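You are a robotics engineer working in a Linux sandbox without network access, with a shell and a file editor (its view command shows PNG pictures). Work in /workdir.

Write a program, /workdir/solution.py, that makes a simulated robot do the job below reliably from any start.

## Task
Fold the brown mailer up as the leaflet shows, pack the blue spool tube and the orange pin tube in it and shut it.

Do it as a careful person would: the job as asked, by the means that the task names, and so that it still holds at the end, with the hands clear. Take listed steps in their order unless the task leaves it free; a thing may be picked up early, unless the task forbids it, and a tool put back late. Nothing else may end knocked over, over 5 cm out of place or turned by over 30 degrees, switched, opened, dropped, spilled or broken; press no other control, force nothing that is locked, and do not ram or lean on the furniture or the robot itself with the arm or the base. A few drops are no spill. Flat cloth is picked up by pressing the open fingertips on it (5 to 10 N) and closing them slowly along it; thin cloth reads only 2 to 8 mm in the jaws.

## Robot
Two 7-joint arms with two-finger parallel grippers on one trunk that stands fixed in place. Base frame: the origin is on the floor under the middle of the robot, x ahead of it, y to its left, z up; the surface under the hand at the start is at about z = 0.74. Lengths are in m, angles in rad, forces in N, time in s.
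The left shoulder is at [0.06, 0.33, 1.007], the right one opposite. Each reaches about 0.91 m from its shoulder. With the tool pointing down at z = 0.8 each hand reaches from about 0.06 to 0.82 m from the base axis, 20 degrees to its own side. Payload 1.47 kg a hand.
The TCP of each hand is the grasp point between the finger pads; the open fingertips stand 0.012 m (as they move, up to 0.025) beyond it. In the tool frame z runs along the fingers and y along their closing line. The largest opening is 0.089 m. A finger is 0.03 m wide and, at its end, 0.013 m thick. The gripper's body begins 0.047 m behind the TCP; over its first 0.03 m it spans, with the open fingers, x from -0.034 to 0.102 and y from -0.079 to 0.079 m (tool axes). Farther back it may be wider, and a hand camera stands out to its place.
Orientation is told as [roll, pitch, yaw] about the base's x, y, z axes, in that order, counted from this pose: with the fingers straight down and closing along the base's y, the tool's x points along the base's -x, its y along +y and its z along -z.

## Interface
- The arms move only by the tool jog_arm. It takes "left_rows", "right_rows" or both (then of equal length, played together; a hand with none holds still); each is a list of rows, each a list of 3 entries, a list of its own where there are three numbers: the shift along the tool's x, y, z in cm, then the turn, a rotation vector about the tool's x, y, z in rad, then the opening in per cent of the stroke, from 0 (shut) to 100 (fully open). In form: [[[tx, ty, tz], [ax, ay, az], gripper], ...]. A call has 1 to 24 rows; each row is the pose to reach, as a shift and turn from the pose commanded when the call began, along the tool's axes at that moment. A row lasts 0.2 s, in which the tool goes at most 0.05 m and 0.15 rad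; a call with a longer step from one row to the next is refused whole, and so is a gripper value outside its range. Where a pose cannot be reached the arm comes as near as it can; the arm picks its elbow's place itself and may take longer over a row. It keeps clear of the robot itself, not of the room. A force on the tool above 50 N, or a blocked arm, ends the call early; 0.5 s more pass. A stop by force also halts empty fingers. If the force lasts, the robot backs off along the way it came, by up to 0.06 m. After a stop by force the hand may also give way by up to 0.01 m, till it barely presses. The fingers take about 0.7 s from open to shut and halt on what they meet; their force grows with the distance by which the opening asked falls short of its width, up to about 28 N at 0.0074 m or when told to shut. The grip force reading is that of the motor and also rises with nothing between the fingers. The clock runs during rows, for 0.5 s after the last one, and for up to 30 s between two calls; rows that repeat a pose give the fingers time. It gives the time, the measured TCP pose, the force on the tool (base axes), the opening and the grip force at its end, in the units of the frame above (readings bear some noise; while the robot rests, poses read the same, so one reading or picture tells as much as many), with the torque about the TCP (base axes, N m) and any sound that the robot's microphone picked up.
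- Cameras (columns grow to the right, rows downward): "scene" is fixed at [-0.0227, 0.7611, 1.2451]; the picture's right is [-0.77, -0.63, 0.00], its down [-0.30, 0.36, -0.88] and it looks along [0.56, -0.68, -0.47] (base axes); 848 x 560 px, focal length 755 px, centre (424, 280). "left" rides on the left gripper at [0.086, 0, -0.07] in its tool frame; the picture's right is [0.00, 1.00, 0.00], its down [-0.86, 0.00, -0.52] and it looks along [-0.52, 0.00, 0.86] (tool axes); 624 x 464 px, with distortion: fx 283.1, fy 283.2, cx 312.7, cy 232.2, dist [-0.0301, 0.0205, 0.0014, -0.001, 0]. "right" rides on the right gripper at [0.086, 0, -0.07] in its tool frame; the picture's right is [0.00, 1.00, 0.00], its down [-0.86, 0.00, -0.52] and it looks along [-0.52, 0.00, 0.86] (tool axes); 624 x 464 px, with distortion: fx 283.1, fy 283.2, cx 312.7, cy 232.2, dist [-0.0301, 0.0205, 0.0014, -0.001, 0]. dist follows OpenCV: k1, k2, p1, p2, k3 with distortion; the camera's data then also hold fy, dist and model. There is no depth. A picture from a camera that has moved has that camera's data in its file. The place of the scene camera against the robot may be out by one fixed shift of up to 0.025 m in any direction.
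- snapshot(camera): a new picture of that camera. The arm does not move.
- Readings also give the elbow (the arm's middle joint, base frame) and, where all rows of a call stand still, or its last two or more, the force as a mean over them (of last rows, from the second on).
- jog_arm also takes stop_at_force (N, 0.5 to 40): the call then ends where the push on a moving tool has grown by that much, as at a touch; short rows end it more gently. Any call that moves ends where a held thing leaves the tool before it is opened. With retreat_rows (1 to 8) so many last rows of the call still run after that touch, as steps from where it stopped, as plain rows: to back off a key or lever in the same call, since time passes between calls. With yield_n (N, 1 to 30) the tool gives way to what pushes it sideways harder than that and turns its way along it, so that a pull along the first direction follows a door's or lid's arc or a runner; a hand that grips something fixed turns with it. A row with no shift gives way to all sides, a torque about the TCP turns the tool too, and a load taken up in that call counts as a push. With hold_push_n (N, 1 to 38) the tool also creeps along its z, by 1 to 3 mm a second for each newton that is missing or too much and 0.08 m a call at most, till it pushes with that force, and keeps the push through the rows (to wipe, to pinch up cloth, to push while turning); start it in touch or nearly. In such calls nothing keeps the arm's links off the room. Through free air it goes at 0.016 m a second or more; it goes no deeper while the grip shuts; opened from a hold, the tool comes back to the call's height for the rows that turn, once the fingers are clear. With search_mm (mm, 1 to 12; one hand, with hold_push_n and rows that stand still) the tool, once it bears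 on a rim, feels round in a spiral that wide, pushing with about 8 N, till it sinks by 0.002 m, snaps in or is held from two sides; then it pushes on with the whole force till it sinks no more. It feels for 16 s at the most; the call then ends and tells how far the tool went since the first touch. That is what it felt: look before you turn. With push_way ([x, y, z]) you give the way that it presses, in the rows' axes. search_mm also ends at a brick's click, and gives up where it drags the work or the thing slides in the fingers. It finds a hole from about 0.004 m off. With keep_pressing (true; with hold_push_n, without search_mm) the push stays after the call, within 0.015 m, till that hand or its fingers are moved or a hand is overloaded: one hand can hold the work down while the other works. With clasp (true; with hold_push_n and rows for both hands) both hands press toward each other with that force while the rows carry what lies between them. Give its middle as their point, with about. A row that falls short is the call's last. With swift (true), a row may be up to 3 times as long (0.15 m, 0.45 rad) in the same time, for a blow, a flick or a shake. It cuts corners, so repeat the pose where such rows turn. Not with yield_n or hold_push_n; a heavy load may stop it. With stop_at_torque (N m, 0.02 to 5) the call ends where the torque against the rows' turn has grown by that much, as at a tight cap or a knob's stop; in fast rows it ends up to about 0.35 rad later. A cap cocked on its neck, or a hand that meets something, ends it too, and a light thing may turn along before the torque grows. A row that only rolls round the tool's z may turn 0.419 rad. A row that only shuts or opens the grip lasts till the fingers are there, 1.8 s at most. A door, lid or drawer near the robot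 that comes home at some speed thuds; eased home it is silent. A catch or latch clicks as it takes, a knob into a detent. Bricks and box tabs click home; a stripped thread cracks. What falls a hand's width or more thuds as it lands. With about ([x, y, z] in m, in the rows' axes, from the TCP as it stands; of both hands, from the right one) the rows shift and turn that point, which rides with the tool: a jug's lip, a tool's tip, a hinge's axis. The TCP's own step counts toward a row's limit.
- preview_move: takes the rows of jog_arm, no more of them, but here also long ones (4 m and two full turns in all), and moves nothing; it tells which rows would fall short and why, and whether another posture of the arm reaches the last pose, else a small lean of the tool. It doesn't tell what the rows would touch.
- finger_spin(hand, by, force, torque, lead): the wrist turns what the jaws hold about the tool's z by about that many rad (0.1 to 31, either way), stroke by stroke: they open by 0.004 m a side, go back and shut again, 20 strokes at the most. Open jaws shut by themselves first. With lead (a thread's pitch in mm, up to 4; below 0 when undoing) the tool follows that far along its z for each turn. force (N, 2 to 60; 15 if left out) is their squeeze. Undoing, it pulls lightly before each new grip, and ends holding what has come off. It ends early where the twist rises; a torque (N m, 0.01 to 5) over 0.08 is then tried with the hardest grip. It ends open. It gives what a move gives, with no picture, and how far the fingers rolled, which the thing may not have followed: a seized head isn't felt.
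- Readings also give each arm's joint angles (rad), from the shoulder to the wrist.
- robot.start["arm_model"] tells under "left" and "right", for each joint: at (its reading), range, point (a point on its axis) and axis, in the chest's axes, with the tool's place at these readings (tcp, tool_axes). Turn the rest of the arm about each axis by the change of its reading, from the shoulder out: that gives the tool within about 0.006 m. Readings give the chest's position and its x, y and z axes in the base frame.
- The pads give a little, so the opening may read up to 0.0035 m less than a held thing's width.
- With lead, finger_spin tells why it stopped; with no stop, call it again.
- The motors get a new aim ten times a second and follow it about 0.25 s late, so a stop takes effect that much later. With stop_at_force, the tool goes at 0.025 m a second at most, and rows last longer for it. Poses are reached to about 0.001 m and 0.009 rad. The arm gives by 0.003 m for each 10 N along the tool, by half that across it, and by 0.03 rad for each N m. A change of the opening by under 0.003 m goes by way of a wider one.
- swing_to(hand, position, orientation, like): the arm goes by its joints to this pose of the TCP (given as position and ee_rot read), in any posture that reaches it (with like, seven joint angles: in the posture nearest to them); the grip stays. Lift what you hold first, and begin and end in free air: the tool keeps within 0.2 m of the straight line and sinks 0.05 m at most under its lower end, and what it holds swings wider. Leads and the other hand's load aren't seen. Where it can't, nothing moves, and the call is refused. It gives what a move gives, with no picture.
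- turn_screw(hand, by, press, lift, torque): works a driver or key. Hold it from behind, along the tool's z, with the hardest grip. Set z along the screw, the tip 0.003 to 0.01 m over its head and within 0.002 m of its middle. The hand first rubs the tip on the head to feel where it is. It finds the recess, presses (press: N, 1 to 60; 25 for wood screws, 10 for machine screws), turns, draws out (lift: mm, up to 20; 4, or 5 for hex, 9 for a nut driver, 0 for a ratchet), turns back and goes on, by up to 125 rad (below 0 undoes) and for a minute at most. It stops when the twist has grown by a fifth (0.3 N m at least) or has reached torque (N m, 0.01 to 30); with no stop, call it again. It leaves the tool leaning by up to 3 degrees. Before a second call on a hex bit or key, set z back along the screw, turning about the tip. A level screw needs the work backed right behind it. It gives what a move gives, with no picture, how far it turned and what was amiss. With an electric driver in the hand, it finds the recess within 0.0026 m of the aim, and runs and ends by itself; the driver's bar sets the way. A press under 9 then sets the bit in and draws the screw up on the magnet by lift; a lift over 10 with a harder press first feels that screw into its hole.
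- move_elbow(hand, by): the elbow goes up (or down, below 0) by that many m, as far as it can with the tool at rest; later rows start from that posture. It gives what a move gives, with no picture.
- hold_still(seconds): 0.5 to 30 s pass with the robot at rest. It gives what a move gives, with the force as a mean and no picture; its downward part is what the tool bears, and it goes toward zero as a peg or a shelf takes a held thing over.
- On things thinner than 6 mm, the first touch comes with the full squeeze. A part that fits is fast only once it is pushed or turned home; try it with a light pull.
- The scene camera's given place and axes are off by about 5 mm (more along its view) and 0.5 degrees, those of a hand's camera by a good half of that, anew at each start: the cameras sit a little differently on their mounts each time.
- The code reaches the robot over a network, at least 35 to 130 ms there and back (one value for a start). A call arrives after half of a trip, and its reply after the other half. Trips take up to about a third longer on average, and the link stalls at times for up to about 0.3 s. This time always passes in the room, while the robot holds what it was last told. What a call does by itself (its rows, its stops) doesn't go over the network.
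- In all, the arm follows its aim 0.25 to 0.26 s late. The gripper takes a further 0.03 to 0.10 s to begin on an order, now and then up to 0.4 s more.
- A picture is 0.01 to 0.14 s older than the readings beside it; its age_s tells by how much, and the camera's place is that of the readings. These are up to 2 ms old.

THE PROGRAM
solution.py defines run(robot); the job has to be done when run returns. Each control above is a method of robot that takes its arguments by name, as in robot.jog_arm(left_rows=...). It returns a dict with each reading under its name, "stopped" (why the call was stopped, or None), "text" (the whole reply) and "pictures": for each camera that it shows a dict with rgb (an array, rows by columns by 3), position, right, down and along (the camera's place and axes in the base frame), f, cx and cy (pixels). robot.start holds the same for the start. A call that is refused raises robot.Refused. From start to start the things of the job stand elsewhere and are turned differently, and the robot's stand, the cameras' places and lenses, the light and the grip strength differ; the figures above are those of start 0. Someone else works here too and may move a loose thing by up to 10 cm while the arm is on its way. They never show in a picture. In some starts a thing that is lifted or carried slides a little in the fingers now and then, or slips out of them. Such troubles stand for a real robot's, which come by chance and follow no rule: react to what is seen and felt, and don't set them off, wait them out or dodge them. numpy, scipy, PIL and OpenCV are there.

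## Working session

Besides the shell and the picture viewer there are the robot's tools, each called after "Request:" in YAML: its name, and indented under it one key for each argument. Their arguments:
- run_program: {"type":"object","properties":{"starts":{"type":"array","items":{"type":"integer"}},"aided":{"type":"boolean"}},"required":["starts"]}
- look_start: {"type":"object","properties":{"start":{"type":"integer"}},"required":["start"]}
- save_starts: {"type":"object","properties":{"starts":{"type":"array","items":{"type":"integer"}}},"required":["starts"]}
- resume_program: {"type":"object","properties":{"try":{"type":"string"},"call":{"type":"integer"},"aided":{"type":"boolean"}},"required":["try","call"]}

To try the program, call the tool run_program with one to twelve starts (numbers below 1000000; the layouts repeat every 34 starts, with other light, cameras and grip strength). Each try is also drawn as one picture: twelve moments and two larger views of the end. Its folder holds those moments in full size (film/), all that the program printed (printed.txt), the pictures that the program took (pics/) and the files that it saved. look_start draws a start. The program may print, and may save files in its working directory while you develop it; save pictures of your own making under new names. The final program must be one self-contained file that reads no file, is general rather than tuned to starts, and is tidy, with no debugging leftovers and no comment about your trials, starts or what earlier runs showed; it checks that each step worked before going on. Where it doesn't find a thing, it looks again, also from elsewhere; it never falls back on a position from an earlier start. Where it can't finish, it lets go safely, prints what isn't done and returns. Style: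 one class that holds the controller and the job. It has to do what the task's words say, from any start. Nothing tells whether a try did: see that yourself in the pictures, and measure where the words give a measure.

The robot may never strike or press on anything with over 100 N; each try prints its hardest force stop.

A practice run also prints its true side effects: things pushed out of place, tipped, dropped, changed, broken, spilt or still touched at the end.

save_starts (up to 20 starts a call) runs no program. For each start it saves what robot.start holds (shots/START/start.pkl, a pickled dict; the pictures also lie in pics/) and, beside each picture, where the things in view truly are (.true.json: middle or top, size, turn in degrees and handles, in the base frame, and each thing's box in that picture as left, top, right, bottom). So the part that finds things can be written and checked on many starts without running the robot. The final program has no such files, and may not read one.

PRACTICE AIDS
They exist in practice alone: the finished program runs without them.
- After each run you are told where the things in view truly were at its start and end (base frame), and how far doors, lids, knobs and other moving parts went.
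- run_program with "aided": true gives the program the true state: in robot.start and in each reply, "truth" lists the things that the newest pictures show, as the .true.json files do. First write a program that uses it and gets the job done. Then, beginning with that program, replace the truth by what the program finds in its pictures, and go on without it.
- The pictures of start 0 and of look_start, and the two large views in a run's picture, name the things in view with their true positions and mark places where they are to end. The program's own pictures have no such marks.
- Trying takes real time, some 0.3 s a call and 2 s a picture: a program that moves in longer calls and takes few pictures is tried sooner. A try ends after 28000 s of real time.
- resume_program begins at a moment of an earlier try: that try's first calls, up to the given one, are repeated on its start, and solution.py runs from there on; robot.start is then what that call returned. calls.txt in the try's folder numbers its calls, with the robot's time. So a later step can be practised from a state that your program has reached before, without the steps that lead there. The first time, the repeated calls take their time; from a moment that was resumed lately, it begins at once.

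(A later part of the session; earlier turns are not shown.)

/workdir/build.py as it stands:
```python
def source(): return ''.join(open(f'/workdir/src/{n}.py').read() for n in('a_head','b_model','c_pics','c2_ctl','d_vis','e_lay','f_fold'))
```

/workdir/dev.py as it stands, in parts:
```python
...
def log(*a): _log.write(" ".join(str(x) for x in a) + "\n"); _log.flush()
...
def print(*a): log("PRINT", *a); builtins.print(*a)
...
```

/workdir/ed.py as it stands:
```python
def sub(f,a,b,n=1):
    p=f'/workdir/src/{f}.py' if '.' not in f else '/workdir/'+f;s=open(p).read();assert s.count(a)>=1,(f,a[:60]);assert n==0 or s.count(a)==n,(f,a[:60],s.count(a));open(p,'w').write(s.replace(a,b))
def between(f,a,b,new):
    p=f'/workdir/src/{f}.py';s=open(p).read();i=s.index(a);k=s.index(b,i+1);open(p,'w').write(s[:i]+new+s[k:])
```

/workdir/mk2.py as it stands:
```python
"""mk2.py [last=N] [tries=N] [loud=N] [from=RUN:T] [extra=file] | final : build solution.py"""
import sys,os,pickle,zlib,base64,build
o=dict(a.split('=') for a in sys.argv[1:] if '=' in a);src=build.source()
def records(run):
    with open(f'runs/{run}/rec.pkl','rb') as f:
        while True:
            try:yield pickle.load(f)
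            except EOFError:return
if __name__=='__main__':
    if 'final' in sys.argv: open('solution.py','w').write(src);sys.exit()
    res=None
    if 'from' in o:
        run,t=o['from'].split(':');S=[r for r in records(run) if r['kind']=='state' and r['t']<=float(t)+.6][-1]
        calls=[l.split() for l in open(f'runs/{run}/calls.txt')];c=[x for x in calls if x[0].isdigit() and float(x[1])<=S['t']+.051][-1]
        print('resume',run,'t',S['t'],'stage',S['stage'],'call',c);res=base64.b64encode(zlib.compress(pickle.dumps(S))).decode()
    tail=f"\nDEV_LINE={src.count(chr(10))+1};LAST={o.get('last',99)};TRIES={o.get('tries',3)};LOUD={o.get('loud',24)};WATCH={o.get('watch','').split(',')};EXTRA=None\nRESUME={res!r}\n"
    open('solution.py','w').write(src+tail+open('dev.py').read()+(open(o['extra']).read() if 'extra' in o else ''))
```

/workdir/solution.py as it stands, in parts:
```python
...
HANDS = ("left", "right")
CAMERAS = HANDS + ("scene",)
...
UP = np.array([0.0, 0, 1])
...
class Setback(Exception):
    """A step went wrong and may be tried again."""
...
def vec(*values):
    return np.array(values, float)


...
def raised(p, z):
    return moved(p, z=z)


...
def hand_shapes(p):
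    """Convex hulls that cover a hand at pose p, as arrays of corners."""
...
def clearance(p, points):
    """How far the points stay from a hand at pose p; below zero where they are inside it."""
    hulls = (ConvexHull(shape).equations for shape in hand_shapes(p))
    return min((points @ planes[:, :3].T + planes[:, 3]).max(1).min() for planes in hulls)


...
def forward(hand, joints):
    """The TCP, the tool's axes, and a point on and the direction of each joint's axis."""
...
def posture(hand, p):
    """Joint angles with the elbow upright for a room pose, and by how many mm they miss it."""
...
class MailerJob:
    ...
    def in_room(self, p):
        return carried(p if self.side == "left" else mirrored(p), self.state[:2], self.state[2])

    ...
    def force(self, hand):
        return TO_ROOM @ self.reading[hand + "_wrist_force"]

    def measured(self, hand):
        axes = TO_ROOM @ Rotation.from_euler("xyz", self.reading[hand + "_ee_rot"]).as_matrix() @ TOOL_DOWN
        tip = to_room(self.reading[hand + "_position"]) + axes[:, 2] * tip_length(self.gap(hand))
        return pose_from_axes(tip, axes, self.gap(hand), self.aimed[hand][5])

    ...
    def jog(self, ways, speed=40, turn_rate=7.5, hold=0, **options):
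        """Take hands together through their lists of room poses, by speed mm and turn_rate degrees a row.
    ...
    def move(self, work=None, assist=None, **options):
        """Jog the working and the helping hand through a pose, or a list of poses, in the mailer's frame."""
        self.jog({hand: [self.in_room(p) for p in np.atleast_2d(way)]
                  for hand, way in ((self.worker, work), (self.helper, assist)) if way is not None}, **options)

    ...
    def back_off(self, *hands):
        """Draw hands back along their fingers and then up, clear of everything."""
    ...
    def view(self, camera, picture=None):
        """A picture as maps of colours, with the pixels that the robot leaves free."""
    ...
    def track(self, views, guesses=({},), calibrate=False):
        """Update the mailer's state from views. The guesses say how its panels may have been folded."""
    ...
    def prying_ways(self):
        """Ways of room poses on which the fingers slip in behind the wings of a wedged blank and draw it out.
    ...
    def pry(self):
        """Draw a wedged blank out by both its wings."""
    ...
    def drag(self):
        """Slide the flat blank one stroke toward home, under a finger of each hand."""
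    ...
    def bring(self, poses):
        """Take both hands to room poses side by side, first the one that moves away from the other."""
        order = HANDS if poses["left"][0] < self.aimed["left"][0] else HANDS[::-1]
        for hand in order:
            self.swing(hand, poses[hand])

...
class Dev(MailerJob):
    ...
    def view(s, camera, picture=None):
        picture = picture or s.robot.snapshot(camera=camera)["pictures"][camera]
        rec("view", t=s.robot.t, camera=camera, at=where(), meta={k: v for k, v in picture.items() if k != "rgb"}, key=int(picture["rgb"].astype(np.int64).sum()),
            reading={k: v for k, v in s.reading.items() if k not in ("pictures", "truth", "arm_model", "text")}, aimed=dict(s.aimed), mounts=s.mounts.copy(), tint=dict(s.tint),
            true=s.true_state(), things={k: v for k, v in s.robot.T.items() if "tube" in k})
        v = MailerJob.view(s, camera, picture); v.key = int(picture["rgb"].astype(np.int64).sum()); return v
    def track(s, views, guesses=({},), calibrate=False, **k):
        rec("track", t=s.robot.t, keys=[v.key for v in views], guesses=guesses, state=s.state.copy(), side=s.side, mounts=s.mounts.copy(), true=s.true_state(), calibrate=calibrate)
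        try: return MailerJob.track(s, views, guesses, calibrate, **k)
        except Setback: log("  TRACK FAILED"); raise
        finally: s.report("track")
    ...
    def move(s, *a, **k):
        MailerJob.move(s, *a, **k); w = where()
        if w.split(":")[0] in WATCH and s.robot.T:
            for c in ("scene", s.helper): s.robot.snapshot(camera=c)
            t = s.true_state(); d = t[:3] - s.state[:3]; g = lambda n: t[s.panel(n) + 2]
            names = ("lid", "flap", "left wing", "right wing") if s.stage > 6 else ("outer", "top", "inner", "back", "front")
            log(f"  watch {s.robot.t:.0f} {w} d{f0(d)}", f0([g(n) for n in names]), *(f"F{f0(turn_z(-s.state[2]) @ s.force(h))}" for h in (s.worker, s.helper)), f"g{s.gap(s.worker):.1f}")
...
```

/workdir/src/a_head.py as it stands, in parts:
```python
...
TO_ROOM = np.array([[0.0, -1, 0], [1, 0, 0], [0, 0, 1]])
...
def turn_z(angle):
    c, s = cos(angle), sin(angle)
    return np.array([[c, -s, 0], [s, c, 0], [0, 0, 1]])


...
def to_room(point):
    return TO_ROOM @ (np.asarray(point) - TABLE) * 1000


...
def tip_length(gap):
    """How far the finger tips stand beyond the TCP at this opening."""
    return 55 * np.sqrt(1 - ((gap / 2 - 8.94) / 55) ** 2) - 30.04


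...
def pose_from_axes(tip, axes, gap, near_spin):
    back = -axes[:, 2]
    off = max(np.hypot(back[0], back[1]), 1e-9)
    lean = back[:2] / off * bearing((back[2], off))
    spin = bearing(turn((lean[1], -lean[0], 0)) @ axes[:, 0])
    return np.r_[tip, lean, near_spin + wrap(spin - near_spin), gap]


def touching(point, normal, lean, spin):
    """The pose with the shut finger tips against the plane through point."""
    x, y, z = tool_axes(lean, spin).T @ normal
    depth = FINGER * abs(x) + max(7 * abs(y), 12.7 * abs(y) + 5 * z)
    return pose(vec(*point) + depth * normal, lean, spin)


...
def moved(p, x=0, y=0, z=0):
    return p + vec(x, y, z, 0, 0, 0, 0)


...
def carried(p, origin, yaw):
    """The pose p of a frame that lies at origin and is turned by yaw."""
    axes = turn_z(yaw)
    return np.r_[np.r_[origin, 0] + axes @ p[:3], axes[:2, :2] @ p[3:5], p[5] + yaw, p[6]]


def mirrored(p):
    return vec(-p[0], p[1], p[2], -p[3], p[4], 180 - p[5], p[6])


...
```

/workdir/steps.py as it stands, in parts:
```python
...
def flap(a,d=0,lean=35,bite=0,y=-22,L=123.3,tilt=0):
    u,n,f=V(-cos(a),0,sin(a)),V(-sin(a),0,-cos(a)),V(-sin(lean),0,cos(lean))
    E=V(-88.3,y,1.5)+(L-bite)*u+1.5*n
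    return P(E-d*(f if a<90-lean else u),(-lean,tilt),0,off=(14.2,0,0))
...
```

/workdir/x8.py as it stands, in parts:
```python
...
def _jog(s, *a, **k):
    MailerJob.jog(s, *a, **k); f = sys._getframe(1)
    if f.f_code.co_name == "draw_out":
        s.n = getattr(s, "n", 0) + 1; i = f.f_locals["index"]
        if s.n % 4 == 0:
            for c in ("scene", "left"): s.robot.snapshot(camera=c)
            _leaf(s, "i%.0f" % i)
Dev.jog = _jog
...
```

Request:
run_program:
  starts: [0,14,22]
  aided: true

```text
start 0: the program ran to its end; ended at 264 s after 212 calls; force stops 1, the hardest at 50 N; side effects: none; picture: runs/071_start0/film.png
truly, at the start (base frame, m): brown mailer middle [0.44, 0.126, 0.742], turned -102.0 degrees; blue spool tube middle [0.382, 0.394, 0.753], turned 134.0 degrees; brown mailer inside top [0.444, 0.125, 0.743], turned -102.0 degrees; orange pin tube middle [0.481, -0.125, 0.753], turned 177.0 degrees; brown mailer left inner wall middle [0.478, 0.305, 0.742], turned to 0.1 degrees (shut 90.0, open 0.0); brown mailer left wall top middle [0.471, 0.273, 0.742], turned to -0.2 degrees (shut 90.0, open 0.0); brown mailer right inner wall middle [0.403, -0.053, 0.742], turned to 0.1 degrees (shut 90.0, open 0.0); brown mailer left outer wall middle [0.464, 0.241, 0.742], turned to -0.4 degrees (shut 90.0, open 0.0); brown mailer right wall top middle [0.409, -0.022, 0.742], turned to 0.1 degrees (shut 90.0, open 0.0); brown mailer right back ear middle [0.496, 0.004, 0.742], turned to 0.8 degrees (shut 90.0, open 0.0); brown mailer right outer wall middle [0.416, 0.01, 0.741], turned to 0.4 degrees (shut 90.0, open 0.0); brown mailer left front ear middle [0.384, 0.247, 0.742], turned to -0.0 degrees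 (shut 90.0, open 0.0); brown mailer left back ear middle [0.54, 0.215, 0.742], turned to -0.0 degrees (shut 90.0, open 0.0); brown mailer right lid wing middle [0.577, -0.004, 0.742], turned to 0.5 degrees (shut 90.0, open 0.0); brown mailer right front ear middle [0.34, 0.037, 0.742], turned to 0.6 degrees (shut 90.0, open 0.0); brown mailer back wall middle [0.52, 0.109, 0.742], turned to -0.0 degrees (shut 90.0, open 0.0)
truly, at the end (base frame, m): brown mailer middle [0.473, 0.136, 0.741], turned -99.0 degrees; blue spool tube middle [0.432, 0.426, 0.753], turned 180.0 degrees; brown mailer inside top [0.477, 0.136, 0.743], turned -99.0 degrees; orange pin tube middle [0.481, -0.345, 0.753], turned 179.0 degrees; brown mailer left outer wall middle [0.492, 0.253, 0.742], turned to 0.0 degrees (shut 90.0, open 0.0); brown mailer left wall top middle [0.497, 0.285, 0.742], turned to 0.0 degrees (shut 90.0, open 0.0); brown mailer right wall top middle [0.449, -0.013, 0.742], turned to 0.0 degrees (shut 90.0, open 0.0); brown mailer right inner wall middle [0.444, -0.044, 0.742], turned to 0.3 degrees (shut 90.0, open 0.0); brown mailer left inner wall middle [0.502, 0.317, 0.742], turned to 0.3 degrees (shut 90.0, open 0.0); brown mailer right outer wall middle [0.454, 0.02, 0.742], turned to 0.0 degrees (shut 90.0, open 0.0); brown mailer left front ear middle [0.412, 0.255, 0.742], turned to 0.1 degrees (shut 90.0, open 0.0); brown mailer right back ear middle [0.535, 0.018, 0.742], turned to 0.6 degrees (shut 90.0, open 0.0); brown mailer left back ear middle [0.569, 0.23, 0.742], turned to 0.0 degrees (shut 90.0, open 0.0); brown mailer right front ear middle [0.378, 0.043, 0.742], turned to 0.4 degrees (shut 90.0, open 0.0); brown mailer right lid wing middle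 [0.616, 0.014, 0.745], turned to -1.0 degrees (shut 90.0, open 0.0); brown mailer front wall middle [0.393, 0.149, 0.742], turned to 0.3 degrees (shut 90.0, open 0.0)
truly, parts that move: brown mailer left inner wall turns from 90 (shut) to 0 (open) degrees: 0.1 at the start, 0.1 to 0.4 on the way, 0.3 at the end; brown mailer left wall top turns from 90 (shut) to 0 (open) degrees: -0.2 at the start, -0.3 to 0.1 on the way, 0 at the end; brown mailer right inner wall turns from 90 (shut) to 0 (open) degrees: 0.1 at the start, 0 to 0.3 on the way, 0.3 at the end; brown mailer left outer wall turns from 90 (shut) to 0 (open) degrees: -0.4 at the start, -0.6 to 0.2 on the way, 0 at the end; brown mailer right wall top turns from 90 (shut) to 0 (open) degrees: 0.1 at the start, -0.1 to 0.1 on the way, 0 at the end; brown mailer right back ear turns from 90 (shut) to 0 (open) degrees: 0.8 at the start, 0.6 to 1.2 on the way, 0.6 at the end; brown mailer right outer wall turns from 90 (shut) to 0 (open) degrees: 0.4 at the start, -0.3 to 0.5 on the way, 0 at the end; brown mailer left front ear turns from 90 (shut) to 0 (open) degrees: -0 at the start, -0 to 0.1 on the way, 0.1 at the end

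start 14: the program ran to its end; ended at 221 s after 184 calls; force stops 0; side effects: none; picture: runs/071_start14/film.png
truly, at the start (base frame, m): brown mailer middle [0.492, -0.027, 0.742], turned -88.0 degrees; blue spool tube middle [0.482, 0.264, 0.753], turned 66.0 degrees; brown mailer inside top [0.496, -0.027, 0.744], turned -88.0 degrees; orange pin tube middle [0.416, -0.441, 0.753], turned 117.0 degrees; brown mailer left inner wall middle [0.485, 0.155, 0.742], turned to 0.1 degrees (shut 90.0, open 0.0); brown mailer left wall top middle [0.487, 0.123, 0.742], turned to 0.1 degrees (shut 90.0, open 0.0); brown mailer left front ear middle [0.409, 0.077, 0.742], turned to 1.2 degrees (shut 90.0, open 0.0); brown mailer left outer wall middle [0.488, 0.09, 0.742], turned to 0.8 degrees (shut 90.0, open 0.0); brown mailer left back ear middle [0.568, 0.083, 0.742], turned to 0.6 degrees (shut 90.0, open 0.0); brown mailer front wall middle [0.412, -0.031, 0.742], turned to -0.0 degrees (shut 90.0, open 0.0); brown mailer left lid wing middle [0.649, 0.077, 0.742], turned to 0.6 degrees (shut 90.0, open 0.0); brown mailer back wall middle [0.574, -0.024, 0.742], turned to -0.0 degrees (shut 90.0, open 0.0); brown mailer right front ear middle [0.417, -0.138, 0.743], turned to -0.0 degrees (shut 90.0, open 0.0); brown mailer right inner wall middle [0.5, -0.21, 0.744], turned to -0.0 degrees (shut 90.0, open 0.0); brown mailer right wall top middle [0.498, -0.178, 0.743], turned to -0.1 degrees (shut 90.0, open 0.0); brown mailer right outer wall middle [0.497, -0.145, 0.743], turned to -0.4 degrees (shut 90.0, open 0.0)
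truly, at the end (base frame, m): brown mailer middle [0.491, -0.037, 0.742], turned -86.0 degrees; blue spool tube middle [0.479, 0.425, 0.753], turned 180.0 degrees; brown mailer inside top [0.495, -0.037, 0.744], turned -86.0 degrees; orange pin tube middle [0.416, -0.441, 0.753], turned 117.0 degrees; brown mailer right wall top middle [0.502, -0.187, 0.743], turned to -0.1 degrees (shut 90.0, open 0.0); brown mailer left wall top middle [0.481, 0.114, 0.742], turned to 0.1 degrees (shut 90.0, open 0.0); brown mailer right outer wall middle [0.499, -0.155, 0.743], turned to -0.5 degrees (shut 90.0, open 0.0); brown mailer right inner wall middle [0.504, -0.219, 0.743], turned to -0.1 degrees (shut 90.0, open 0.0); brown mailer left outer wall middle [0.483, 0.081, 0.742], turned to 0.6 degrees (shut 90.0, open 0.0); brown mailer left inner wall middle [0.478, 0.146, 0.742], turned to 0.0 degrees (shut 90.0, open 0.0); brown mailer right front ear middle [0.419, -0.15, 0.744], turned to -0.0 degrees (shut 90.0, open 0.0); brown mailer left back ear middle [0.563, 0.076, 0.742], turned to 0.6 degrees (shut 90.0, open 0.0); brown mailer left front ear middle [0.404, 0.065, 0.742], turned to 1.1 degrees (shut 90.0, open 0.0); brown mailer right back ear middle [0.578, -0.139, 0.744], turned to -0.0 degrees (shut 90.0, open 0.0); brown mailer left lid wing middle [0.645, 0.072, 0.742], turned to 1.4 degrees (shut 90.0, open 0.0); brown mailer front wall middle [0.411, -0.042, 0.742], turned to 0.0 degrees (shut 90.0, open 0.0)
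truly, parts that move: brown mailer left inner wall turns from 90 (shut) to 0 (open) degrees: 0.1 at the start, 0 to 0.1 on the way, 0 at the end; brown mailer left wall top turns from 90 (shut) to 0 (open) degrees: 0.1 at the start, 0.1 to 0.1 on the way, 0.1 at the end; brown mailer left front ear turns from 90 (shut) to 0 (open) degrees: 1.2 at the start, 1.1 to 1.2 on the way, 1.1 at the end; brown mailer left outer wall turns from 90 (shut) to 0 (open) degrees: 0.8 at the start, 0.6 to 0.8 on the way, 0.6 at the end; brown mailer left back ear turns from 90 (shut) to 0 (open) degrees: 0.6 at the start, 0.6 to 0.6 on the way, 0.6 at the end; brown mailer front wall turns from 90 (shut) to 0 (open) degrees: -0 at the start, -0 to -0 on the way, 0 at the end; brown mailer left lid wing turns from 90 (shut) to 0 (open) degrees: 0.6 at the start, 0.6 to 1.4 on the way, 1.4 at the end; brown mailer back wall turns from 90 (shut) to 0 (open) degrees: -0 at the start, -0.1 to 0.1 on the way, -0.1 at the end

start 22: the program ran to its end; ended at 262 s after 219 calls; force stops 1, the hardest at 50 N; side effects: none; picture: runs/071_start22/film.png
truly, at the start (base frame, m): brown mailer middle [0.474, 0.183, 0.742], turned -119.0 degrees; blue spool tube middle [0.413, 0.409, 0.753], turned -59.0 degrees; brown mailer inside top [0.477, 0.181, 0.744], turned -119.0 degrees; orange pin tube middle [0.483, -0.335, 0.753], turned -20.0 degrees; brown mailer right back ear middle [0.491, 0.051, 0.742], turned to 0.9 degrees (shut 90.0, open 0.0); brown mailer right lid wing middle [0.566, 0.019, 0.742], turned to 0.6 degrees (shut 90.0, open 0.0); brown mailer right inner wall middle [0.385, 0.023, 0.742], turned to 0.1 degrees (shut 90.0, open 0.0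); brown mailer right wall top middle [0.4, 0.051, 0.742], turned to 0.1 degrees (shut 90.0, open 0.0); brown mailer right outer wall middle [0.416, 0.08, 0.742], turned to 0.7 degrees (shut 90.0, open 0.0); brown mailer back wall middle [0.545, 0.144, 0.742], turned to -0.0 degrees (shut 90.0, open 0.0); brown mailer lid middle [0.614, 0.105, 0.743], turned to 0.2 degrees (shut 90.0, open 0.0); brown mailer right front ear middle [0.352, 0.128, 0.742], turned to 0.8 degrees (shut 90.0, open 0.0); brown mailer tuck flap middle [0.68, 0.069, 0.744], turned to 1.7 degrees (shut 90.0, open 0.0); brown mailer front wall middle [0.403, 0.222, 0.742], turned to -0.0 degrees (shut 90.0, open 0.0); leaflet middle [0.782, 0.045, 0.873], turned -101.0 degrees; brown mailer left front ear middle [0.456, 0.316, 0.743], turned to -0.0 degrees (shut 90.0, open 0.0)
truly, at the end (base frame, m): brown mailer middle [0.526, 0.173, 0.741], turned -104.0 degrees; blue spool tube middle [0.479, 0.446, 0.753], turned -1.0 degrees; brown mailer inside top [0.529, 0.172, 0.743], turned -104.0 degrees; orange pin tube middle [0.483, -0.345, 0.753], turned 0.0 degrees; brown mailer left outer wall middle [0.555, 0.287, 0.741], turned to -0.1 degrees (shut 90.0, open 0.0); brown mailer right inner wall middle [0.48, -0.004, 0.742], turned to 0.2 degrees (shut 90.0, open 0.0); brown mailer left front ear middle [0.475, 0.297, 0.742], turned to 0.2 degrees (shut 90.0, open 0.0); brown mailer left wall top middle [0.563, 0.319, 0.741], turned to -0.1 degrees (shut 90.0, open 0.0); brown mailer right wall top middle [0.488, 0.027, 0.742], turned to -0.1 degrees (shut 90.0, open 0.0); brown mailer right back ear middle [0.576, 0.049, 0.742], turned to 0.7 degrees (shut 90.0, open 0.0); brown mailer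 right outer wall middle [0.496, 0.059, 0.741], turned to 0.1 degrees (shut 90.0, open 0.0); brown mailer left inner wall middle [0.571, 0.35, 0.741], turned to 0.2 degrees (shut 90.0, open 0.0); brown mailer left back ear middle [0.629, 0.257, 0.742], turned to 0.4 degrees (shut 90.0, open 0.0); brown mailer front wall middle [0.447, 0.193, 0.741], turned to 0.2 degrees (shut 90.0, open 0.0); brown mailer back wall middle [0.604, 0.153, 0.742], turned to 0.4 degrees (shut 90.0, open 0.0); brown mailer right lid wing middle [0.657, 0.038, 0.743], turned to 0.9 degrees (shut 90.0, open 0.0)
truly, parts that move: brown mailer right back ear turns from 90 (shut) to 0 (open) degrees: 0.9 at the start, 0.4 to 1.5 on the way, 0.7 at the end; brown mailer right lid wing turns from 90 (shut) to 0 (open) degrees: 0.6 at the start, -2.7 to 3.7 on the way, 0.9 at the end; brown mailer right inner wall turns from 90 (shut) to 0 (open) degrees: 0.1 at the start, 0 to 0.2 on the way, 0.2 at the end; brown mailer right wall top turns from 90 (shut) to 0 (open) degrees: 0.1 at the start, -0.1 to 0.2 on the way, -0.1 at the end; brown mailer right outer wall turns from 90 (shut) to 0 (open) degrees: 0.7 at the start, -0.4 to 1.1 on the way, 0.1 at the end; brown mailer back wall turns from 90 (shut) to 0 (open) degrees: -0 at the start, -0.3 to 0.5 on the way, 0.4 at the end; brown mailer lid turns from 90 (shut) to 0 (open) degrees: 0.2 at the start, -0.9 to 1.5 on the way, 0.7 at the end; brown mailer right front ear turns from 90 (shut) to 0 (open) degrees: 0.8 at the start, 0.3 to 0.9 on the way, 0.5 at the end
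```

```bash
cd /workdir && cat > pl2.sh <<'E'
grep -v "tube\|edge\|^> \|survey\|  track" runs/$1/log.txt | sed -f f.sed | sed 's/  */ /g' | cut -c1-190 | head -${2:-60}
E
for s in 0 14 22; do sh pl2.sh 071_start$s 24; done
```

```text
t22 start B(-123 456 -11) lF(-1 1 0) T0.0 (149 -4) z220.2 a-0 rF(-0 0 -0) T0.0 (145 53) z219.8 a0
PRY sunk 46 askew -0.4
t98 i16 B(-98 470 -5) L(-31 772 -5) fl 52 52 lF(3 -7 12) T0.3 (159 198) z0.2 a-20 rF(3 -7 13) T0.3 (158 198) z0.4 a-20
t104 i32 B(-100 471 -6) L(-28 772 -5) fl 53 51 lF(5 -1 10) T0.0 (135 195) z0.3 a-20 rF(6 4 9) T0.2 (132 201) z0.3 a-20
t109 i48 B(-101 464 -10) L(-14 768 -6) fl 50 43 lF(4 -2 12) T0.1 (133 192) z1.5 a-17 rF(4 2 10) T0.1 (103 211) z0.3 a-18
t114 i64 B(-104 464 -11) L(-16 769 -5) fl 51 40 lF(3 1 7) T0.1 (130 188) z2.3 a-13 rF(7 -2 14) T0.3 (100 213) z0.2 a-14
t120 i80 B(-119 468 -13) L(-22 771 -7) fl 50 39 lF(2 1 8) T0.2 (116 182) z3.0 a-10 rF(3 -0 10) T0.1 (103 212) z0.0 a-11
t125 i96 B(-141 477 -15) L(-33 777 -9) fl 50 38 lF(-0 2 6) T0.2 (94 172) z3.4 a-8 rF(2 2 10) T0.3 (114 208) z0.1 a-8
 127 draw_out:1034 lF(0 0 1) g0.2 rF(-1 -1 3) g0.1 row 2 (left hand): 50 N 
 SETBACK row 2 (left hand): the force on the tool passed i
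t155 after sunk 58 B(-143 490 -11) lF(0 -1 -0) T0.0 (124 -27) z220.5 a-0 rF(1 -0 -0) T0.0 (170 30) z219.6 a0
PRY sunk 58 askew 2.9
t167 i12 B(-141 491 -11) L(-46 785 -11) fl 52 52 lF(-0 -7 12) T0.3 (157 184) z0.1 a-19 rF(1 -6 12) T0.3 (161 199) z0.2 a-21
t173 i28 B(-133 495 -9) L(-46 791 -9) fl 53 53 lF(2 0 10) T0.1 (135 189) z0.3 a-19 rF(6 1 12) T0.2 (145 194) z0.4 a-21
t179 i44 B(-132 497 -9) L(-46 791 -9) fl 55 55 lF(0 -3 15) T0.2 (115 186) z2.1 a-18 rF(2 -1 9) T0.1 (119 186) z2.1 a-19
t184 i60 B(-132 497 -9) L(-46 791 -9) fl 55 55 lF(-1 4 8) T0.1 (116 184) z2.4 a-15 rF(3 -2 12) T0.1 (120 187) z2.4 a-15
t189 i76 B(-132 497 -9) L(-46 791 -9) fl 55 55 lF(6 -1 12) T0.1 (111 180) z2.5 a-11 rF(5 1 10) T0.1 (113 185) z2.6 a-12
t194 i92 B(-132 497 -9) L(-46 791 -9) fl 55 55 lF(4 1 11) T0.2 (104 178) z2.7 a-8 rF(2 5 9) T0.0 (108 181) z2.6 a-9
t200 i108 B(-132 492 -9) L(-47 787 -9) fl 54 54 lF(-0 4 8) T0.0 (103 177) z3.0 a-6 rF(1 3 10) T0.0 (106 179) z2.8 a-7
t205 i124 B(-133 490 -9) L(-48 784 -9) fl 55 55 lF(-1 2 11) T0.1 (102 174) z2.7 a-5 rF(-0 4 11) T0.1 (106 177) z2.9 a-5
t210 i140 B(-133 488 -9) L(-48 782 -9) fl 55 55 lF(2 5 10) T0.0 (102 171) z2.8 a-3 rF(3 2 12) T0.3 (105 173) z2.9 a-4
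t215 i156 B(-133 488 -9) L(-49 782 -9) fl 55 55 lF(2 4 10) T0.1 (99 165) z2.8 a-1 rF(3 0 12) T0.4 (102 167) z2.9 a-2
t220 i172 B(-133 488 -9) L(-49 782 -9) fl 55 55 lF(2 3 11) T0.3 (97 159) z3.1 a1 rF(7 -1 14) T0.9 (101 163) z2.8 a-1
t225 i188 B(-133 488 -9) L(-49 782 -9) fl 55 55 lF(3 5 13) T0.3 (95 154) z3.1 a2 rF(6 1 15) T0.9 (98 156) z3.1 a1
t15 start B(27 492 2) lF(-0 -1 0) T0.1 (149 3) z219.7 a0 rF(-0 1 -0) T0.0 (152 -8) z220.3 a-0
PRY sunk 22 askew 0.9
t73 i16 B(31 499 3) L(71 834 4) fl 28 26 lF(3 -7 12) T0.3 (158 225) z0.1 a-20 rF(3 -5 11) T0.3 (158 225) z0.2 a-20
t78 i32 B(53 505 3) L(91 840 4) fl 28 26 lF(7 0 12) T0.2 (152 221) z0.3 a-20 rF(6 0 11) T0.2 (107 220) z0.2 a-20
t84 i48 B(46 505 3) L(86 840 3) fl 26 26 lF(5 1 9) T0.2 (121 218) z0.1 a-18 rF(6 1 9) T0.1 (91 219) z0.2 a-18
t88 i64 B(39 504 3) L(81 838 3) fl 27 27 lF(6 2 10) T0.2 (108 217) z0.2 a-14 rF(5 1 9) T0.1 (93 217) z0.3 a-14
t93 i80 B(31 502 2) L(75 835 3) fl 29 27 lF(5 3 10) T0.1 (99 214) z0.0 a-11 rF(6 1 10) T0.2 (92 217) z0.3 a-10
t98 i96 B(31 499 3) L(72 832 3) fl 28 28 lF(3 4 9) T0.4 (92 215) z0.2 a-9 rF(5 5 9) T0.4 (93 217) z0.1 a-9
t103 i112 B(31 496 3) L(72 829 3) fl 28 28 lF(5 2 13) T1.8 (93 214) z-0.1 a-7 rF(3 5 13) T1.7 (94 214) z0.1 a-7
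t108 i120 B(31 491 3) L(73 825 3) fl 27 27 lF(10 3 19) T3.2 (95 214) z0.1 a-6 rF(10 3 18) T3.3 (97 213) z0.7 a-5
t112 i115 B(32 494 3) L(72 829 3) fl 26 26 lF(20 -3 28) T3.0 (96 214) z0.1 a-6 rF(20 -5 25) T2.8 (96 213) z-0.1 a-5
 118 draw_out:1034 lF(0 -3 4) g0.2 rF(1 -1 3) g0.0 row 3 (right hand): the arm was blocked (hand on something outside)
 SETBACK row 3 (right hand): the arm was blocked (hand on 
t146 after sunk 20 B(35 493 4) lF(-0 0 -0) T0.0 (148 8) z219.6 a-0 rF(0 0 0) T0.0 (150 -13) z219.9 a0
PRY sunk 20 askew 0.0
t156 i4 B(35 493 4) L(73 828 3) fl 25 27 lF(2 -5 9) T0.2 (156 215) z0.4 a-20 rF(1 -5 8) T0.2 (163 213) z0.2 a-20
t161 i20 B(41 503 4) L(76 838 4) fl 27 27 lF(7 -2 10) T0.2 (158 227) z0.2 a-20 rF(5 -2 10) T0.2 (149 223) z0.1 a-20
t166 i36 B(55 506 4) L(88 841 4) fl 27 27 lF(6 -1 11) T0.2 (140 222) z0.1 a-20 rF(6 -2 11) T0.2 (103 219) z0.2 a-20
t171 i52 B(51 506 4) L(85 840 4) fl 28 28 lF(5 2 10) T0.1 (118 220) z0.1 a-17 rF(6 1 10) T0.1 (91 218) z0.2 a-17
t176 i68 B(44 504 4) L(80 838 3) fl 26 28 lF(5 2 10) T0.1 (105 218) z0.1 a-13 rF(6 2 10) T0.1 (92 217) z-0.0 a-13
t181 i84 B(36 502 4) L(75 835 3) fl 27 29 lF(6 1 10) T0.2 (92 217) z-0.2 a-10 rF(7 -0 11) T0.2 (95 215) z0.1 a-9
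t186 i100 B(37 498 4) L(73 832 3) fl 26 28 lF(3 4 10) T0.3 (92 217) z-0.0 a-8 rF(6 4 8) T0.9 (93 216) z0.2 a-8
t190 i115 B(37 497 4) L(73 831 3) fl 26 28 lF(3 4 12) T1.5 (93 214) z0.3 a-7 rF(6 7 16) T2.2 (96 214) z0.2 a-7
 195 draw_out:1034 lF(-0 0 3) g0.2 rF(0 -1 2) g0.0 row 3 (right hand): the arm was blocked (hand on something outside)
t17 start B(-183 483 -30) lF(0 -1 -0) T0.0 (74 -46) z219.9 a-0 rF(-0 -0 0) T0.0 (186 104) z219.5 a0
PRY sunk 47 askew -0.0
t98 i16 B(-125 493 -13) L(-47 789 -13) fl 53 53 lF(3 -6 11) T0.2 (160 198) z0.4 a-19 rF(2 -7 12) T0.3 (156 198) z0.3 a-20
t103 i32 B(-127 493 -13) L(-48 790 -13) fl 51 51 lF(8 0 11) T0.2 (135 200) z0.3 a-19 rF(8 1 10) T0.2 (135 199) z0.3 a-20
t108 i48 B(-129 485 -13) L(-48 788 -13) fl 45 45 lF(8 -2 13) T0.2 (119 206) z0.5 a-16 rF(9 4 10) T0.3 (121 205) z0.3 a-18
t113 i64 B(-131 480 -14) L(-48 786 -14) fl 42 42 lF(4 -1 10) T0.2 (117 207) z0.4 a-13 rF(5 1 10) T0.1 (113 209) z0.2 a-14
t118 i80 B(-130 475 -13) L(-49 786 -13) fl 37 37 lF(5 2 8) T0.2 (110 210) z0.1 a-9 rF(6 -4 15) T0.3 (109 210) z0.2 a-11
t123 i96 B(-134 473 -14) L(-49 785 -13) fl 36 34 lF(6 -3 20) T0.5 (109 210) z0.3 a-8 rF(2 3 3) T1.2 (107 211) z0.2 a-9
 127 draw_out:1034 lF(-0 0 1) g0.1 rF(5 -5 15) g0.0 row 2 (left hand): 50 N 
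 SETBACK row 2 (left hand): the force on the tool passed i
t154 after sunk 46 B(-132 491 -14) lF(0 0 -0) T0.0 (133 -39) z219.5 a0 rF(0 -0 -1) T0.0 (159 34) z219.7 a0
PRY sunk 46 askew 0.1
t165 i8 B(-128 492 -13) lF(0 -6 11) T0.3 (161 196) z0.3 a-19 rF(-0 -6 10) T0.3 (157 191) z0.2 a-20
t171 i24 B(-127 503 -13) L(-49 799 -13) fl 53 53 lF(5 -1 10) T0.2 (146 198) z0.2 a-19 rF(4 0 10) T0.2 (149 196) z0.1 a-20
t176 i40 B(-132 494 -13) L(-50 794 -14) fl 47 48 lF(8 1 9) T0.3 (121 205) z0.4 a-18 rF(8 1 10) T0.2 (129 202) z0.2 a-19
t181 i56 B(-136 489 -14) L(-49 792 -14) fl 43 43 lF(8 -3 18) T0.3 (114 208) z0.3 a-14 rF(6 1 7) T0.3 (120 206) z0.3 a-16
t186 i72 B(-135 484 -14) L(-49 792 -14) fl 39 39 lF(4 -2 13) T0.1 (112 210) z0.4 a-11 rF(4 -1 8) T0.2 (113 210) z0.3 a-12
t191 i88 B(-135 481 -14) L(-50 792 -14) fl 36 36 lF(7 -1 14) T0.2 (108 210) z0.1 a-8 rF(5 0 11) T0.4 (108 211) z0.1 a-10
t197 i104 B(-133 476 -13) L(-51 791 -14) fl 32 34 lF(6 -0 12) T1.0 (106 211) z0.3 a-7 rF(6 2 14) T1.8 (107 210) z0.3 a-9
t202 i119 B(-185 513 -23) L(-67 805 -16) fl 50 37 lF(1 -0 7) T0.3 (75 170) z4.4 a-4 rF(-3 4 12) T0.2 (129 202) z0.1 a-6
t207 i135 B(-189 515 -23) L(-73 806 -17) fl 51 39 lF(1 -3 15) T0.1 (69 163) z4.2 a-3 rF(2 3 15) T0.3 (135 197) z1.1 a-4
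t213 i151 B(-188 516 -22) L(-76 808 -17) fl 50 41 lF(0 -0 1) T0.0 (64 160) z4.4 a-1 rF(1 -1 10) T0.2 (136 186) z1.6 a-2
t218 i167 B(-190 520 -22) L(-77 812 -17) fl 50 40 lF(1 1 2) T0.0 (58 152) z4.7 a0 rF(0 0 8) T0.2 (139 180) z0.1 a-1
t222 i183 B(-185 522 -20) L(-79 814 -17) fl 51 45 lF(-1 -5 14) T0.1 (54 145) z3.9 a2 rF(2 7 10) T0.3 (140 168) z-0.1 a0
```

```bash
cd /workdir; cat > dd.py <<'E'
import sys,numpy as np,pickle,build,types
from mk2 import records
S=types.ModuleType('S'); exec(build.source(),S.__dict__)
run,t0,t1=sys.argv[1],float(sys.argv[2]),float(sys.argv[3])
f=lambda v,n=0:'('+' '.join(f'{x:.{n}f}' for x in v)+')'
from scipy.spatial.transform import Rotation as R
for r in records(run):
    if r['kind']!='call' or not t0<=r['r']['t']<=t1: continue
    q=r['r']; st=r['state']; out=[]
    for h,k in (('left',-1),('right',1)):
        axes=S.TO_ROOM@R.from_euler('xyz',q[h+'_ee_rot']).as_matrix()@S.TOOL_DOWN
        tip=S.to_room(q[h+'_position'])+axes[:,2]*S.tip_length(1000*q[h+'_finger_gap'])
        p=S.pose_from_axes(tip,axes,0,90); m=S.carried(S.moved(p,-st[0],-st[1]),(0,0),-st[2]); 
        if k>0: m=S.mirrored(m)
        z=m[2]-S.touching((0,0,0),S.UP,m[3:5],m[5])[2]
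        F=S.TO_ROOM@q[h+'_wrist_force']@S.turn_z(st[2])*(k,1,1); T=S.TO_ROOM@q[h+'_wrist_torque']@S.turn_z(st[2])*(1,k,k)
        out.append(f"{h[0]} {f([-m[0],m[1]])} z{z:.1f} {f(m[3:6])} F{f(F)} T{f(T,1)}")
    print(f"{q['t']:.1f}",*out,(q['stopped'] or '')[:40])
E
python3 dd.py 071_start22 119 128; echo; python3 dd.py 071_start22 192 203; echo; python3 dd.py 071_start14 100 119; echo; python3 dd.py 071_start14 186 196
```

```text
119.5 l (109 200) z0.4 (-3 -10 122) F(5 0 7) T(0.4 -0.1 -0.1) r (108 200) z0.3 (-3 -9 123) F(4 -1 9) T(0.1 -0.1 -0.0) 
120.7 l (108 200) z0.2 (-3 -9 122) F(6 1 10) T(0.4 -0.3 -0.1) r (108 199) z0.4 (-3 -9 122) F(4 -1 9) T(0.3 -0.1 -0.1) 
121.9 l (108 199) z0.1 (-3 -9 122) F(4 1 9) T(0.8 -0.1 -0.2) r (108 198) z0.5 (-3 -9 122) F(7 -2 16) T(0.1 -0.0 -0.1) 
123.1 l (108 198) z0.3 (-3 -9 121) F(6 -3 20) T(0.4 -0.2 -0.3) r (108 197) z0.2 (-3 -8 121) F(2 3 3) T(1.2 -0.1 -0.4) 
124.5 l (107 194) z0.1 (-3 -8 120) F(6 1 9) T(1.2 -0.2 -0.3) r (107 197) z0.1 (-3 -9 120) F(9 -2 14) T(1.1 -0.1 -0.5) 
125.7 l (107 194) z-0.0 (-3 -8 119) F(7 2 11) T(0.7 0.0 -0.4) r (105 195) z0.0 (-3 -8 119) F(5 4 8) T(2.0 -0.4 -0.5) 
126.7 l (103 193) z3.4 (-3 -7 118) F(0 0 1) T(-0.0 -0.0 -0.0) r (101 194) z3.7 (-3 -7 118) F(6 -4 15) T(-0.2 -0.0 0.1) stopped in row 2 (left hand): the force 

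192.7 l (106 198) z0.1 (-3 -9 121) F(6 -0 13) T(0.0 -0.0 -0.1) r (107 197) z0.0 (-3 -9 122) F(6 -2 11) T(0.4 -0.1 -0.1) 
194.0 l (106 196) z0.2 (-3 -9 120) F(5 2 7) T(0.5 -0.0 -0.2) r (107 196) z0.5 (-3 -9 121) F(4 1 5) T(0.9 -0.1 -0.3) 
195.2 l (107 195) z0.0 (-3 -8 119) F(5 -2 11) T(1.0 -0.2 -0.3) r (106 195) z0.3 (-3 -8 120) F(5 3 6) T(1.7 -0.2 -0.5) 
196.6 l (107 194) z0.3 (-3 -8 119) F(6 -0 12) T(1.0 0.1 -0.6) r (106 195) z0.3 (-3 -8 120) F(6 2 14) T(1.8 -0.3 -0.6) 
198.0 l (104 191) z3.8 (-3 -5 117) F(2 -7 34) T(-0.3 0.3 -0.1) r (103 192) z-0.2 (-3 -7 118) F(4 -1 21) T(1.0 -0.7 0.1) 
199.4 l (101 186) z4.3 (-4 -4 116) F(-2 -1 15) T(0.3 0.6 -0.2) r (102 188) z-0.2 (-3 -6 117) F(3 1 20) T(0.7 -0.4 0.1) 
200.6 l (104 189) z4.3 (-3 -5 116) F(-1 0 3) T(-0.0 -0.1 0.0) r (103 185) z0.2 (-3 -5 117) F(1 6 11) T(0.1 -0.1 0.0) 
201.8 l (104 188) z4.4 (-3 -5 115) F(1 -0 7) T(-0.2 -0.2 0.0) r (103 185) z0.1 (-3 -5 116) F(-2 5 12) T(0.2 -0.0 -0.1) 

100.5 l (93 219) z0.0 (-3 -8 120) F(5 4 11) T(1.0 0.1 -0.6) r (94 222) z-0.1 (-3 -8 118) F(3 4 10) T(1.1 0.1 -0.5) 
101.6 l (93 218) z-0.0 (-3 -8 119) F(4 4 12) T(1.2 0.2 -0.8) r (94 221) z0.1 (-3 -8 118) F(4 6 11) T(1.4 0.1 -0.7) 
102.8 l (93 217) z-0.1 (-3 -7 118) F(5 2 13) T(1.7 0.3 -1.1) r (94 219) z0.1 (-3 -7 117) F(3 5 13) T(1.7 0.3 -1.0) 
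104.1 l (93 217) z-0.1 (-3 -7 118) F(6 4 15) T(1.9 0.3 -1.2) r (95 219) z0.1 (-3 -7 116) F(5 3 16) T(2.0 0.4 -1.2) 
105.3 l (95 215) z0.2 (-3 -7 117) F(7 5 16) T(2.4 0.3 -1.4) r (96 218) z0.1 (-4 -7 115) F(7 5 16) T(2.4 0.5 -1.4) 
106.5 l (95 215) z0.2 (-3 -7 116) F(8 7 16) T(2.7 0.5 -1.6) r (96 217) z0.2 (-3 -6 115) F(8 4 18) T(2.8 0.4 -1.5) 
107.6 l (95 212) z0.1 (-3 -6 117) F(10 3 19) T(3.2 0.4 -1.8) r (97 213) z0.7 (-3 -5 115) F(10 3 18) T(3.3 0.5 -1.8) 
109.0 l (95 212) z0.1 (-3 -6 116) F(16 -10 29) T(2.9 0.4 -1.7) r (97 213) z0.5 (-3 -5 115) F(16 -10 24) T(3.1 0.4 -1.8) 
110.2 l (95 214) z0.5 (-3 -5 117) F(15 0 16) T(3.4 0.3 -1.8) r (97 217) z-0.0 (-3 -6 115) F(18 -10 29) T(2.8 0.3 -1.7) 
111.3 l (95 214) z0.2 (-3 -6 116) F(20 -7 31) T(2.9 0.1 -1.4) r (97 217) z-0.1 (-2 -5 115) F(18 -6 27) T(2.8 -0.0 -1.2) 
112.5 l (95 214) z0.1 (-2 -6 117) F(20 -3 28) T(3.0 -0.1 -1.3) r (97 217) z-0.1 (-2 -6 115) F(20 -4 25) T(2.8 -0.2 -1.1) 
113.8 l (95 214) z0.1 (-2 -6 117) F(21 -3 27) T(2.8 -0.3 -1.1) r (97 217) z-0.1 (-2 -6 115) F(21 -3 26) T(2.6 -0.5 -0.8) 
115.0 l (95 214) z0.1 (-2 -6 117) F(21 -1 25) T(2.9 -0.5 -1.0) r (97 217) z-0.1 (-2 -6 115) F(23 -3 25) T(2.7 -0.7 -0.7) 
116.1 l (95 214) z0.1 (-2 -6 117) F(23 -2 25) T(2.9 -0.7 -0.8) r (96 217) z-0.1 (-3 -6 115) F(23 -1 23) T(2.5 -0.9 -0.4) 
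117.8 l (95 217) z0.5 (-2 -7 117) F(-0 -3 4) T(0.8 -0.3 -0.1) r (94 220) z0.6 (-3 -7 116) F(1 -1 3) T(0.9 -0.2 -0.1) stopped in row 3 (right hand): the arm w

187.0 l (92 220) z0.0 (-3 -8 119) F(3 5 10) T(0.6 0.0 -0.2) r (93 222) z0.3 (-4 -8 119) F(4 4 11) T(1.2 0.2 -0.7) 
188.2 l (93 219) z0.1 (-3 -7 118) F(3 5 11) T(0.8 0.1 -0.3) r (93 221) z0.2 (-3 -8 119) F(4 5 12) T(1.6 0.3 -0.9) 
189.4 l (93 218) z0.1 (-3 -7 117) F(4 4 12) T(1.2 0.1 -0.7) r (94 219) z0.2 (-3 -7 118) F(4 9 12) T(1.9 0.4 -1.1) 
190.5 l (94 218) z0.3 (-3 -7 117) F(3 4 12) T(1.5 0.3 -0.9) r (95 219) z0.2 (-3 -7 117) F(6 7 16) T(2.1 0.4 -1.3) 
191.8 l (94 217) z0.3 (-3 -7 117) F(5 2 15) T(1.9 0.4 -1.2) r (95 218) z0.1 (-3 -7 116) F(6 7 17) T(2.5 0.4 -1.4) 
193.0 l (95 216) z0.2 (-3 -6 116) F(7 3 16) T(2.2 0.4 -1.3) r (95 217) z0.3 (-3 -6 116) F(7 7 19) T(2.8 0.3 -1.5) 
194.7 l (96 218) z1.0 (-3 -7 116) F(0 0 3) T(0.6 -0.1 -0.1) r (96 217) z1.4 (-2 -7 116) F(0 -1 2) T(0.8 -0.1 -0.2) stopped in row 3 (right hand): the arm w
```

```bash
cd /workdir && cat > /tmp/e71.py <<'E'
from ed import *
between('e_lay', '    def prying_ways(self):', '    def drag(self):', '''    def pry(self):
        """Draw a wedged blank out by both its wings.

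        The fingers slide in as wedges between the wings and the board that has caught the flap. Then the
        hands rock upright, so that their sides hold the board back while the fingers draw on.
        """
        self.side = "left"
        sunk = min(self.sunk(), 47)
        entry = np.interp(sunk, (25, 40), (125, 146))
        way = [touching((-out, 258 - sunk - before, 0), UP, lean, spin) for out, before, lean, spin in (
            (entry, 17, (9, -28), 109), (entry, 3, (9, -28), 109), (120, -3, (9, -28), 109), (105, 4, (3, -18), 115),
            (89, 12, (-4, -10), 125), (89, 48, (-6, 1), 102), (89, 70, (-6, 0), 102))]
        above = moved(way[0], 0, -30, 110)
        self.bring({"left": self.in_room(above), "right": self.in_room(mirrored(above))})
        self.track([self.view(camera) for camera in CAMERAS])
        for height, speed in ((12, 40), (-3, 6)):
            self.move(raised(way[0], height), mirrored(raised(way[0], height)), speed=speed, hold=1)
        for start, end, steps, push in zip(way, way[1:], (3, 7, 8, 8, 25, 3), (8, 11, 13, 13, 23, 15)):
            self.draw_out(start, end, steps, push)
        self.jog({hand: [self.measured(hand), moved(self.measured(hand), 0, -15, 25)] for hand in HANDS}, speed=10)
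        self.back_off(*HANDS)

    def draw_out(self, start, end, steps, push):
        """Take both hands, mirrored and pushing down, from start to end in so many steps, or in more under strain."""
        slack, share = vec(12, 10, 40, 2, 5, 0, 0), 0
        for _ in range(16 * steps):
            strain = max(np.linalg.norm(self.reading[hand + "_wrist_torque"][:2]) for hand in HANDS) / 2.3
            share += np.clip(2.5 * (1 - strain), -0.5, 1) / steps
            goal, ways = start + min(1, share) * (end - start), {}
            for hand, p in zip(HANDS, map(self.in_room, (goal, mirrored(goal)))):
                error = p - self.measured(hand)
                error[2] = 0.55 * (min(self.force(hand)[2], push + 8) - push)
                ways[hand] = [p + np.clip(self.aimed[hand] + 0.7 * error - p, -slack, slack)]
            self.jog(ways, speed=8, turn_rate=3, hold=2)
            if share > 0.999:
                return
        raise Setback("the blank does not come out")

''')
E
PYTHONPATH=. python3 /tmp/e71.py && sed -i 's/i = f.f_locals\["index"\]/i = f.f_locals["share"]; big = f.f_locals["steps"] == 25/; s/if s.n % 4 == 0:/if s.n % (4 if s.n < 60 else 16) == 0:/; s/_leaf(s, "i%.0f" % i)/_leaf(s, "%d:%.2f" % (f.f_locals["steps"], i))/' x8.py && python3 mk2.py final && cat > t36.py <<'E'
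import numpy as np
import solution as S
from solution import *
for name,B,sunk in (('0',(-95,462,-4),47),('14',(28,492,2.2),22),('22',(-117,487,-12),47)):
    entry = np.interp(sunk, (25, 40), (125, 146))
    way = [touching((-out, 258 - sunk - before, 0), UP, lean, spin) for out, before, lean, spin in (
            (entry, 17, (9, -28), 109), (entry, 3, (9, -28), 109), (120, -3, (9, -28), 109), (105, 4, (3, -18), 115),
            (89, 12, (-4, -10), 125), (89, 48, (-6, 1), 102), (89, 70, (-6, 0), 102))]
    for l in way:
        r=mirrored(l); w=[forward(h,posture(h,carried(p,B[:2],B[2]))[0])[2] for h,p in zip(HANDS,(l,r))]
        print(name,round(clearance(l,np.concatenate(hand_shapes(r)))),round(2*-max(np.concatenate(hand_shapes(l))[:,0])),'wrists',[round(1000*np.linalg.norm(w[0][i]-w[1][i])) for i in (5,6)],[round(posture(h,carried(p,B[:2],B[2]))[1]) for h,p in zip(HANDS,(l,r))])
E
python3 t36.py
```

```text
0 77 85 wrists [354, 240] [0, 0]
0 77 85 wrists [351, 240] [0, 0]
0 31 33 wrists [298, 188] [0, 0]
0 28 31 wrists [276, 192] [0, 0]
0 29 35 wrists [268, 202] [0, 0]
0 18 18 wrists [274, 214] [0, 0]
0 18 18 wrists [275, 214] [0, 0]
14 41 43 wrists [303, 198] [0, 0]
14 41 43 wrists [299, 198] [0, 0]
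14 31 33 wrists [288, 188] [0, 0]
14 28 31 wrists [268, 192] [0, 0]
14 29 35 wrists [266, 202] [0, 0]
14 18 18 wrists [274, 214] [0, 0]
14 18 18 wrists [274, 214] [0, 0]
22 77 85 wrists [340, 240] [0, 0]
22 77 85 wrists [336, 240] [0, 0]
22 31 33 wrists [287, 188] [0, 0]
22 28 31 wrists [264, 192] [0, 0]
22 29 35 wrists [265, 202] [0, 0]
22 18 18 wrists [274, 214] [0, 0]
22 18 18 wrists [274, 214] [0, 0]
```

```bash
cd /workdir && python3 mk2.py last=1 extra=x8.py loud=60
```

```text
(no output)
```

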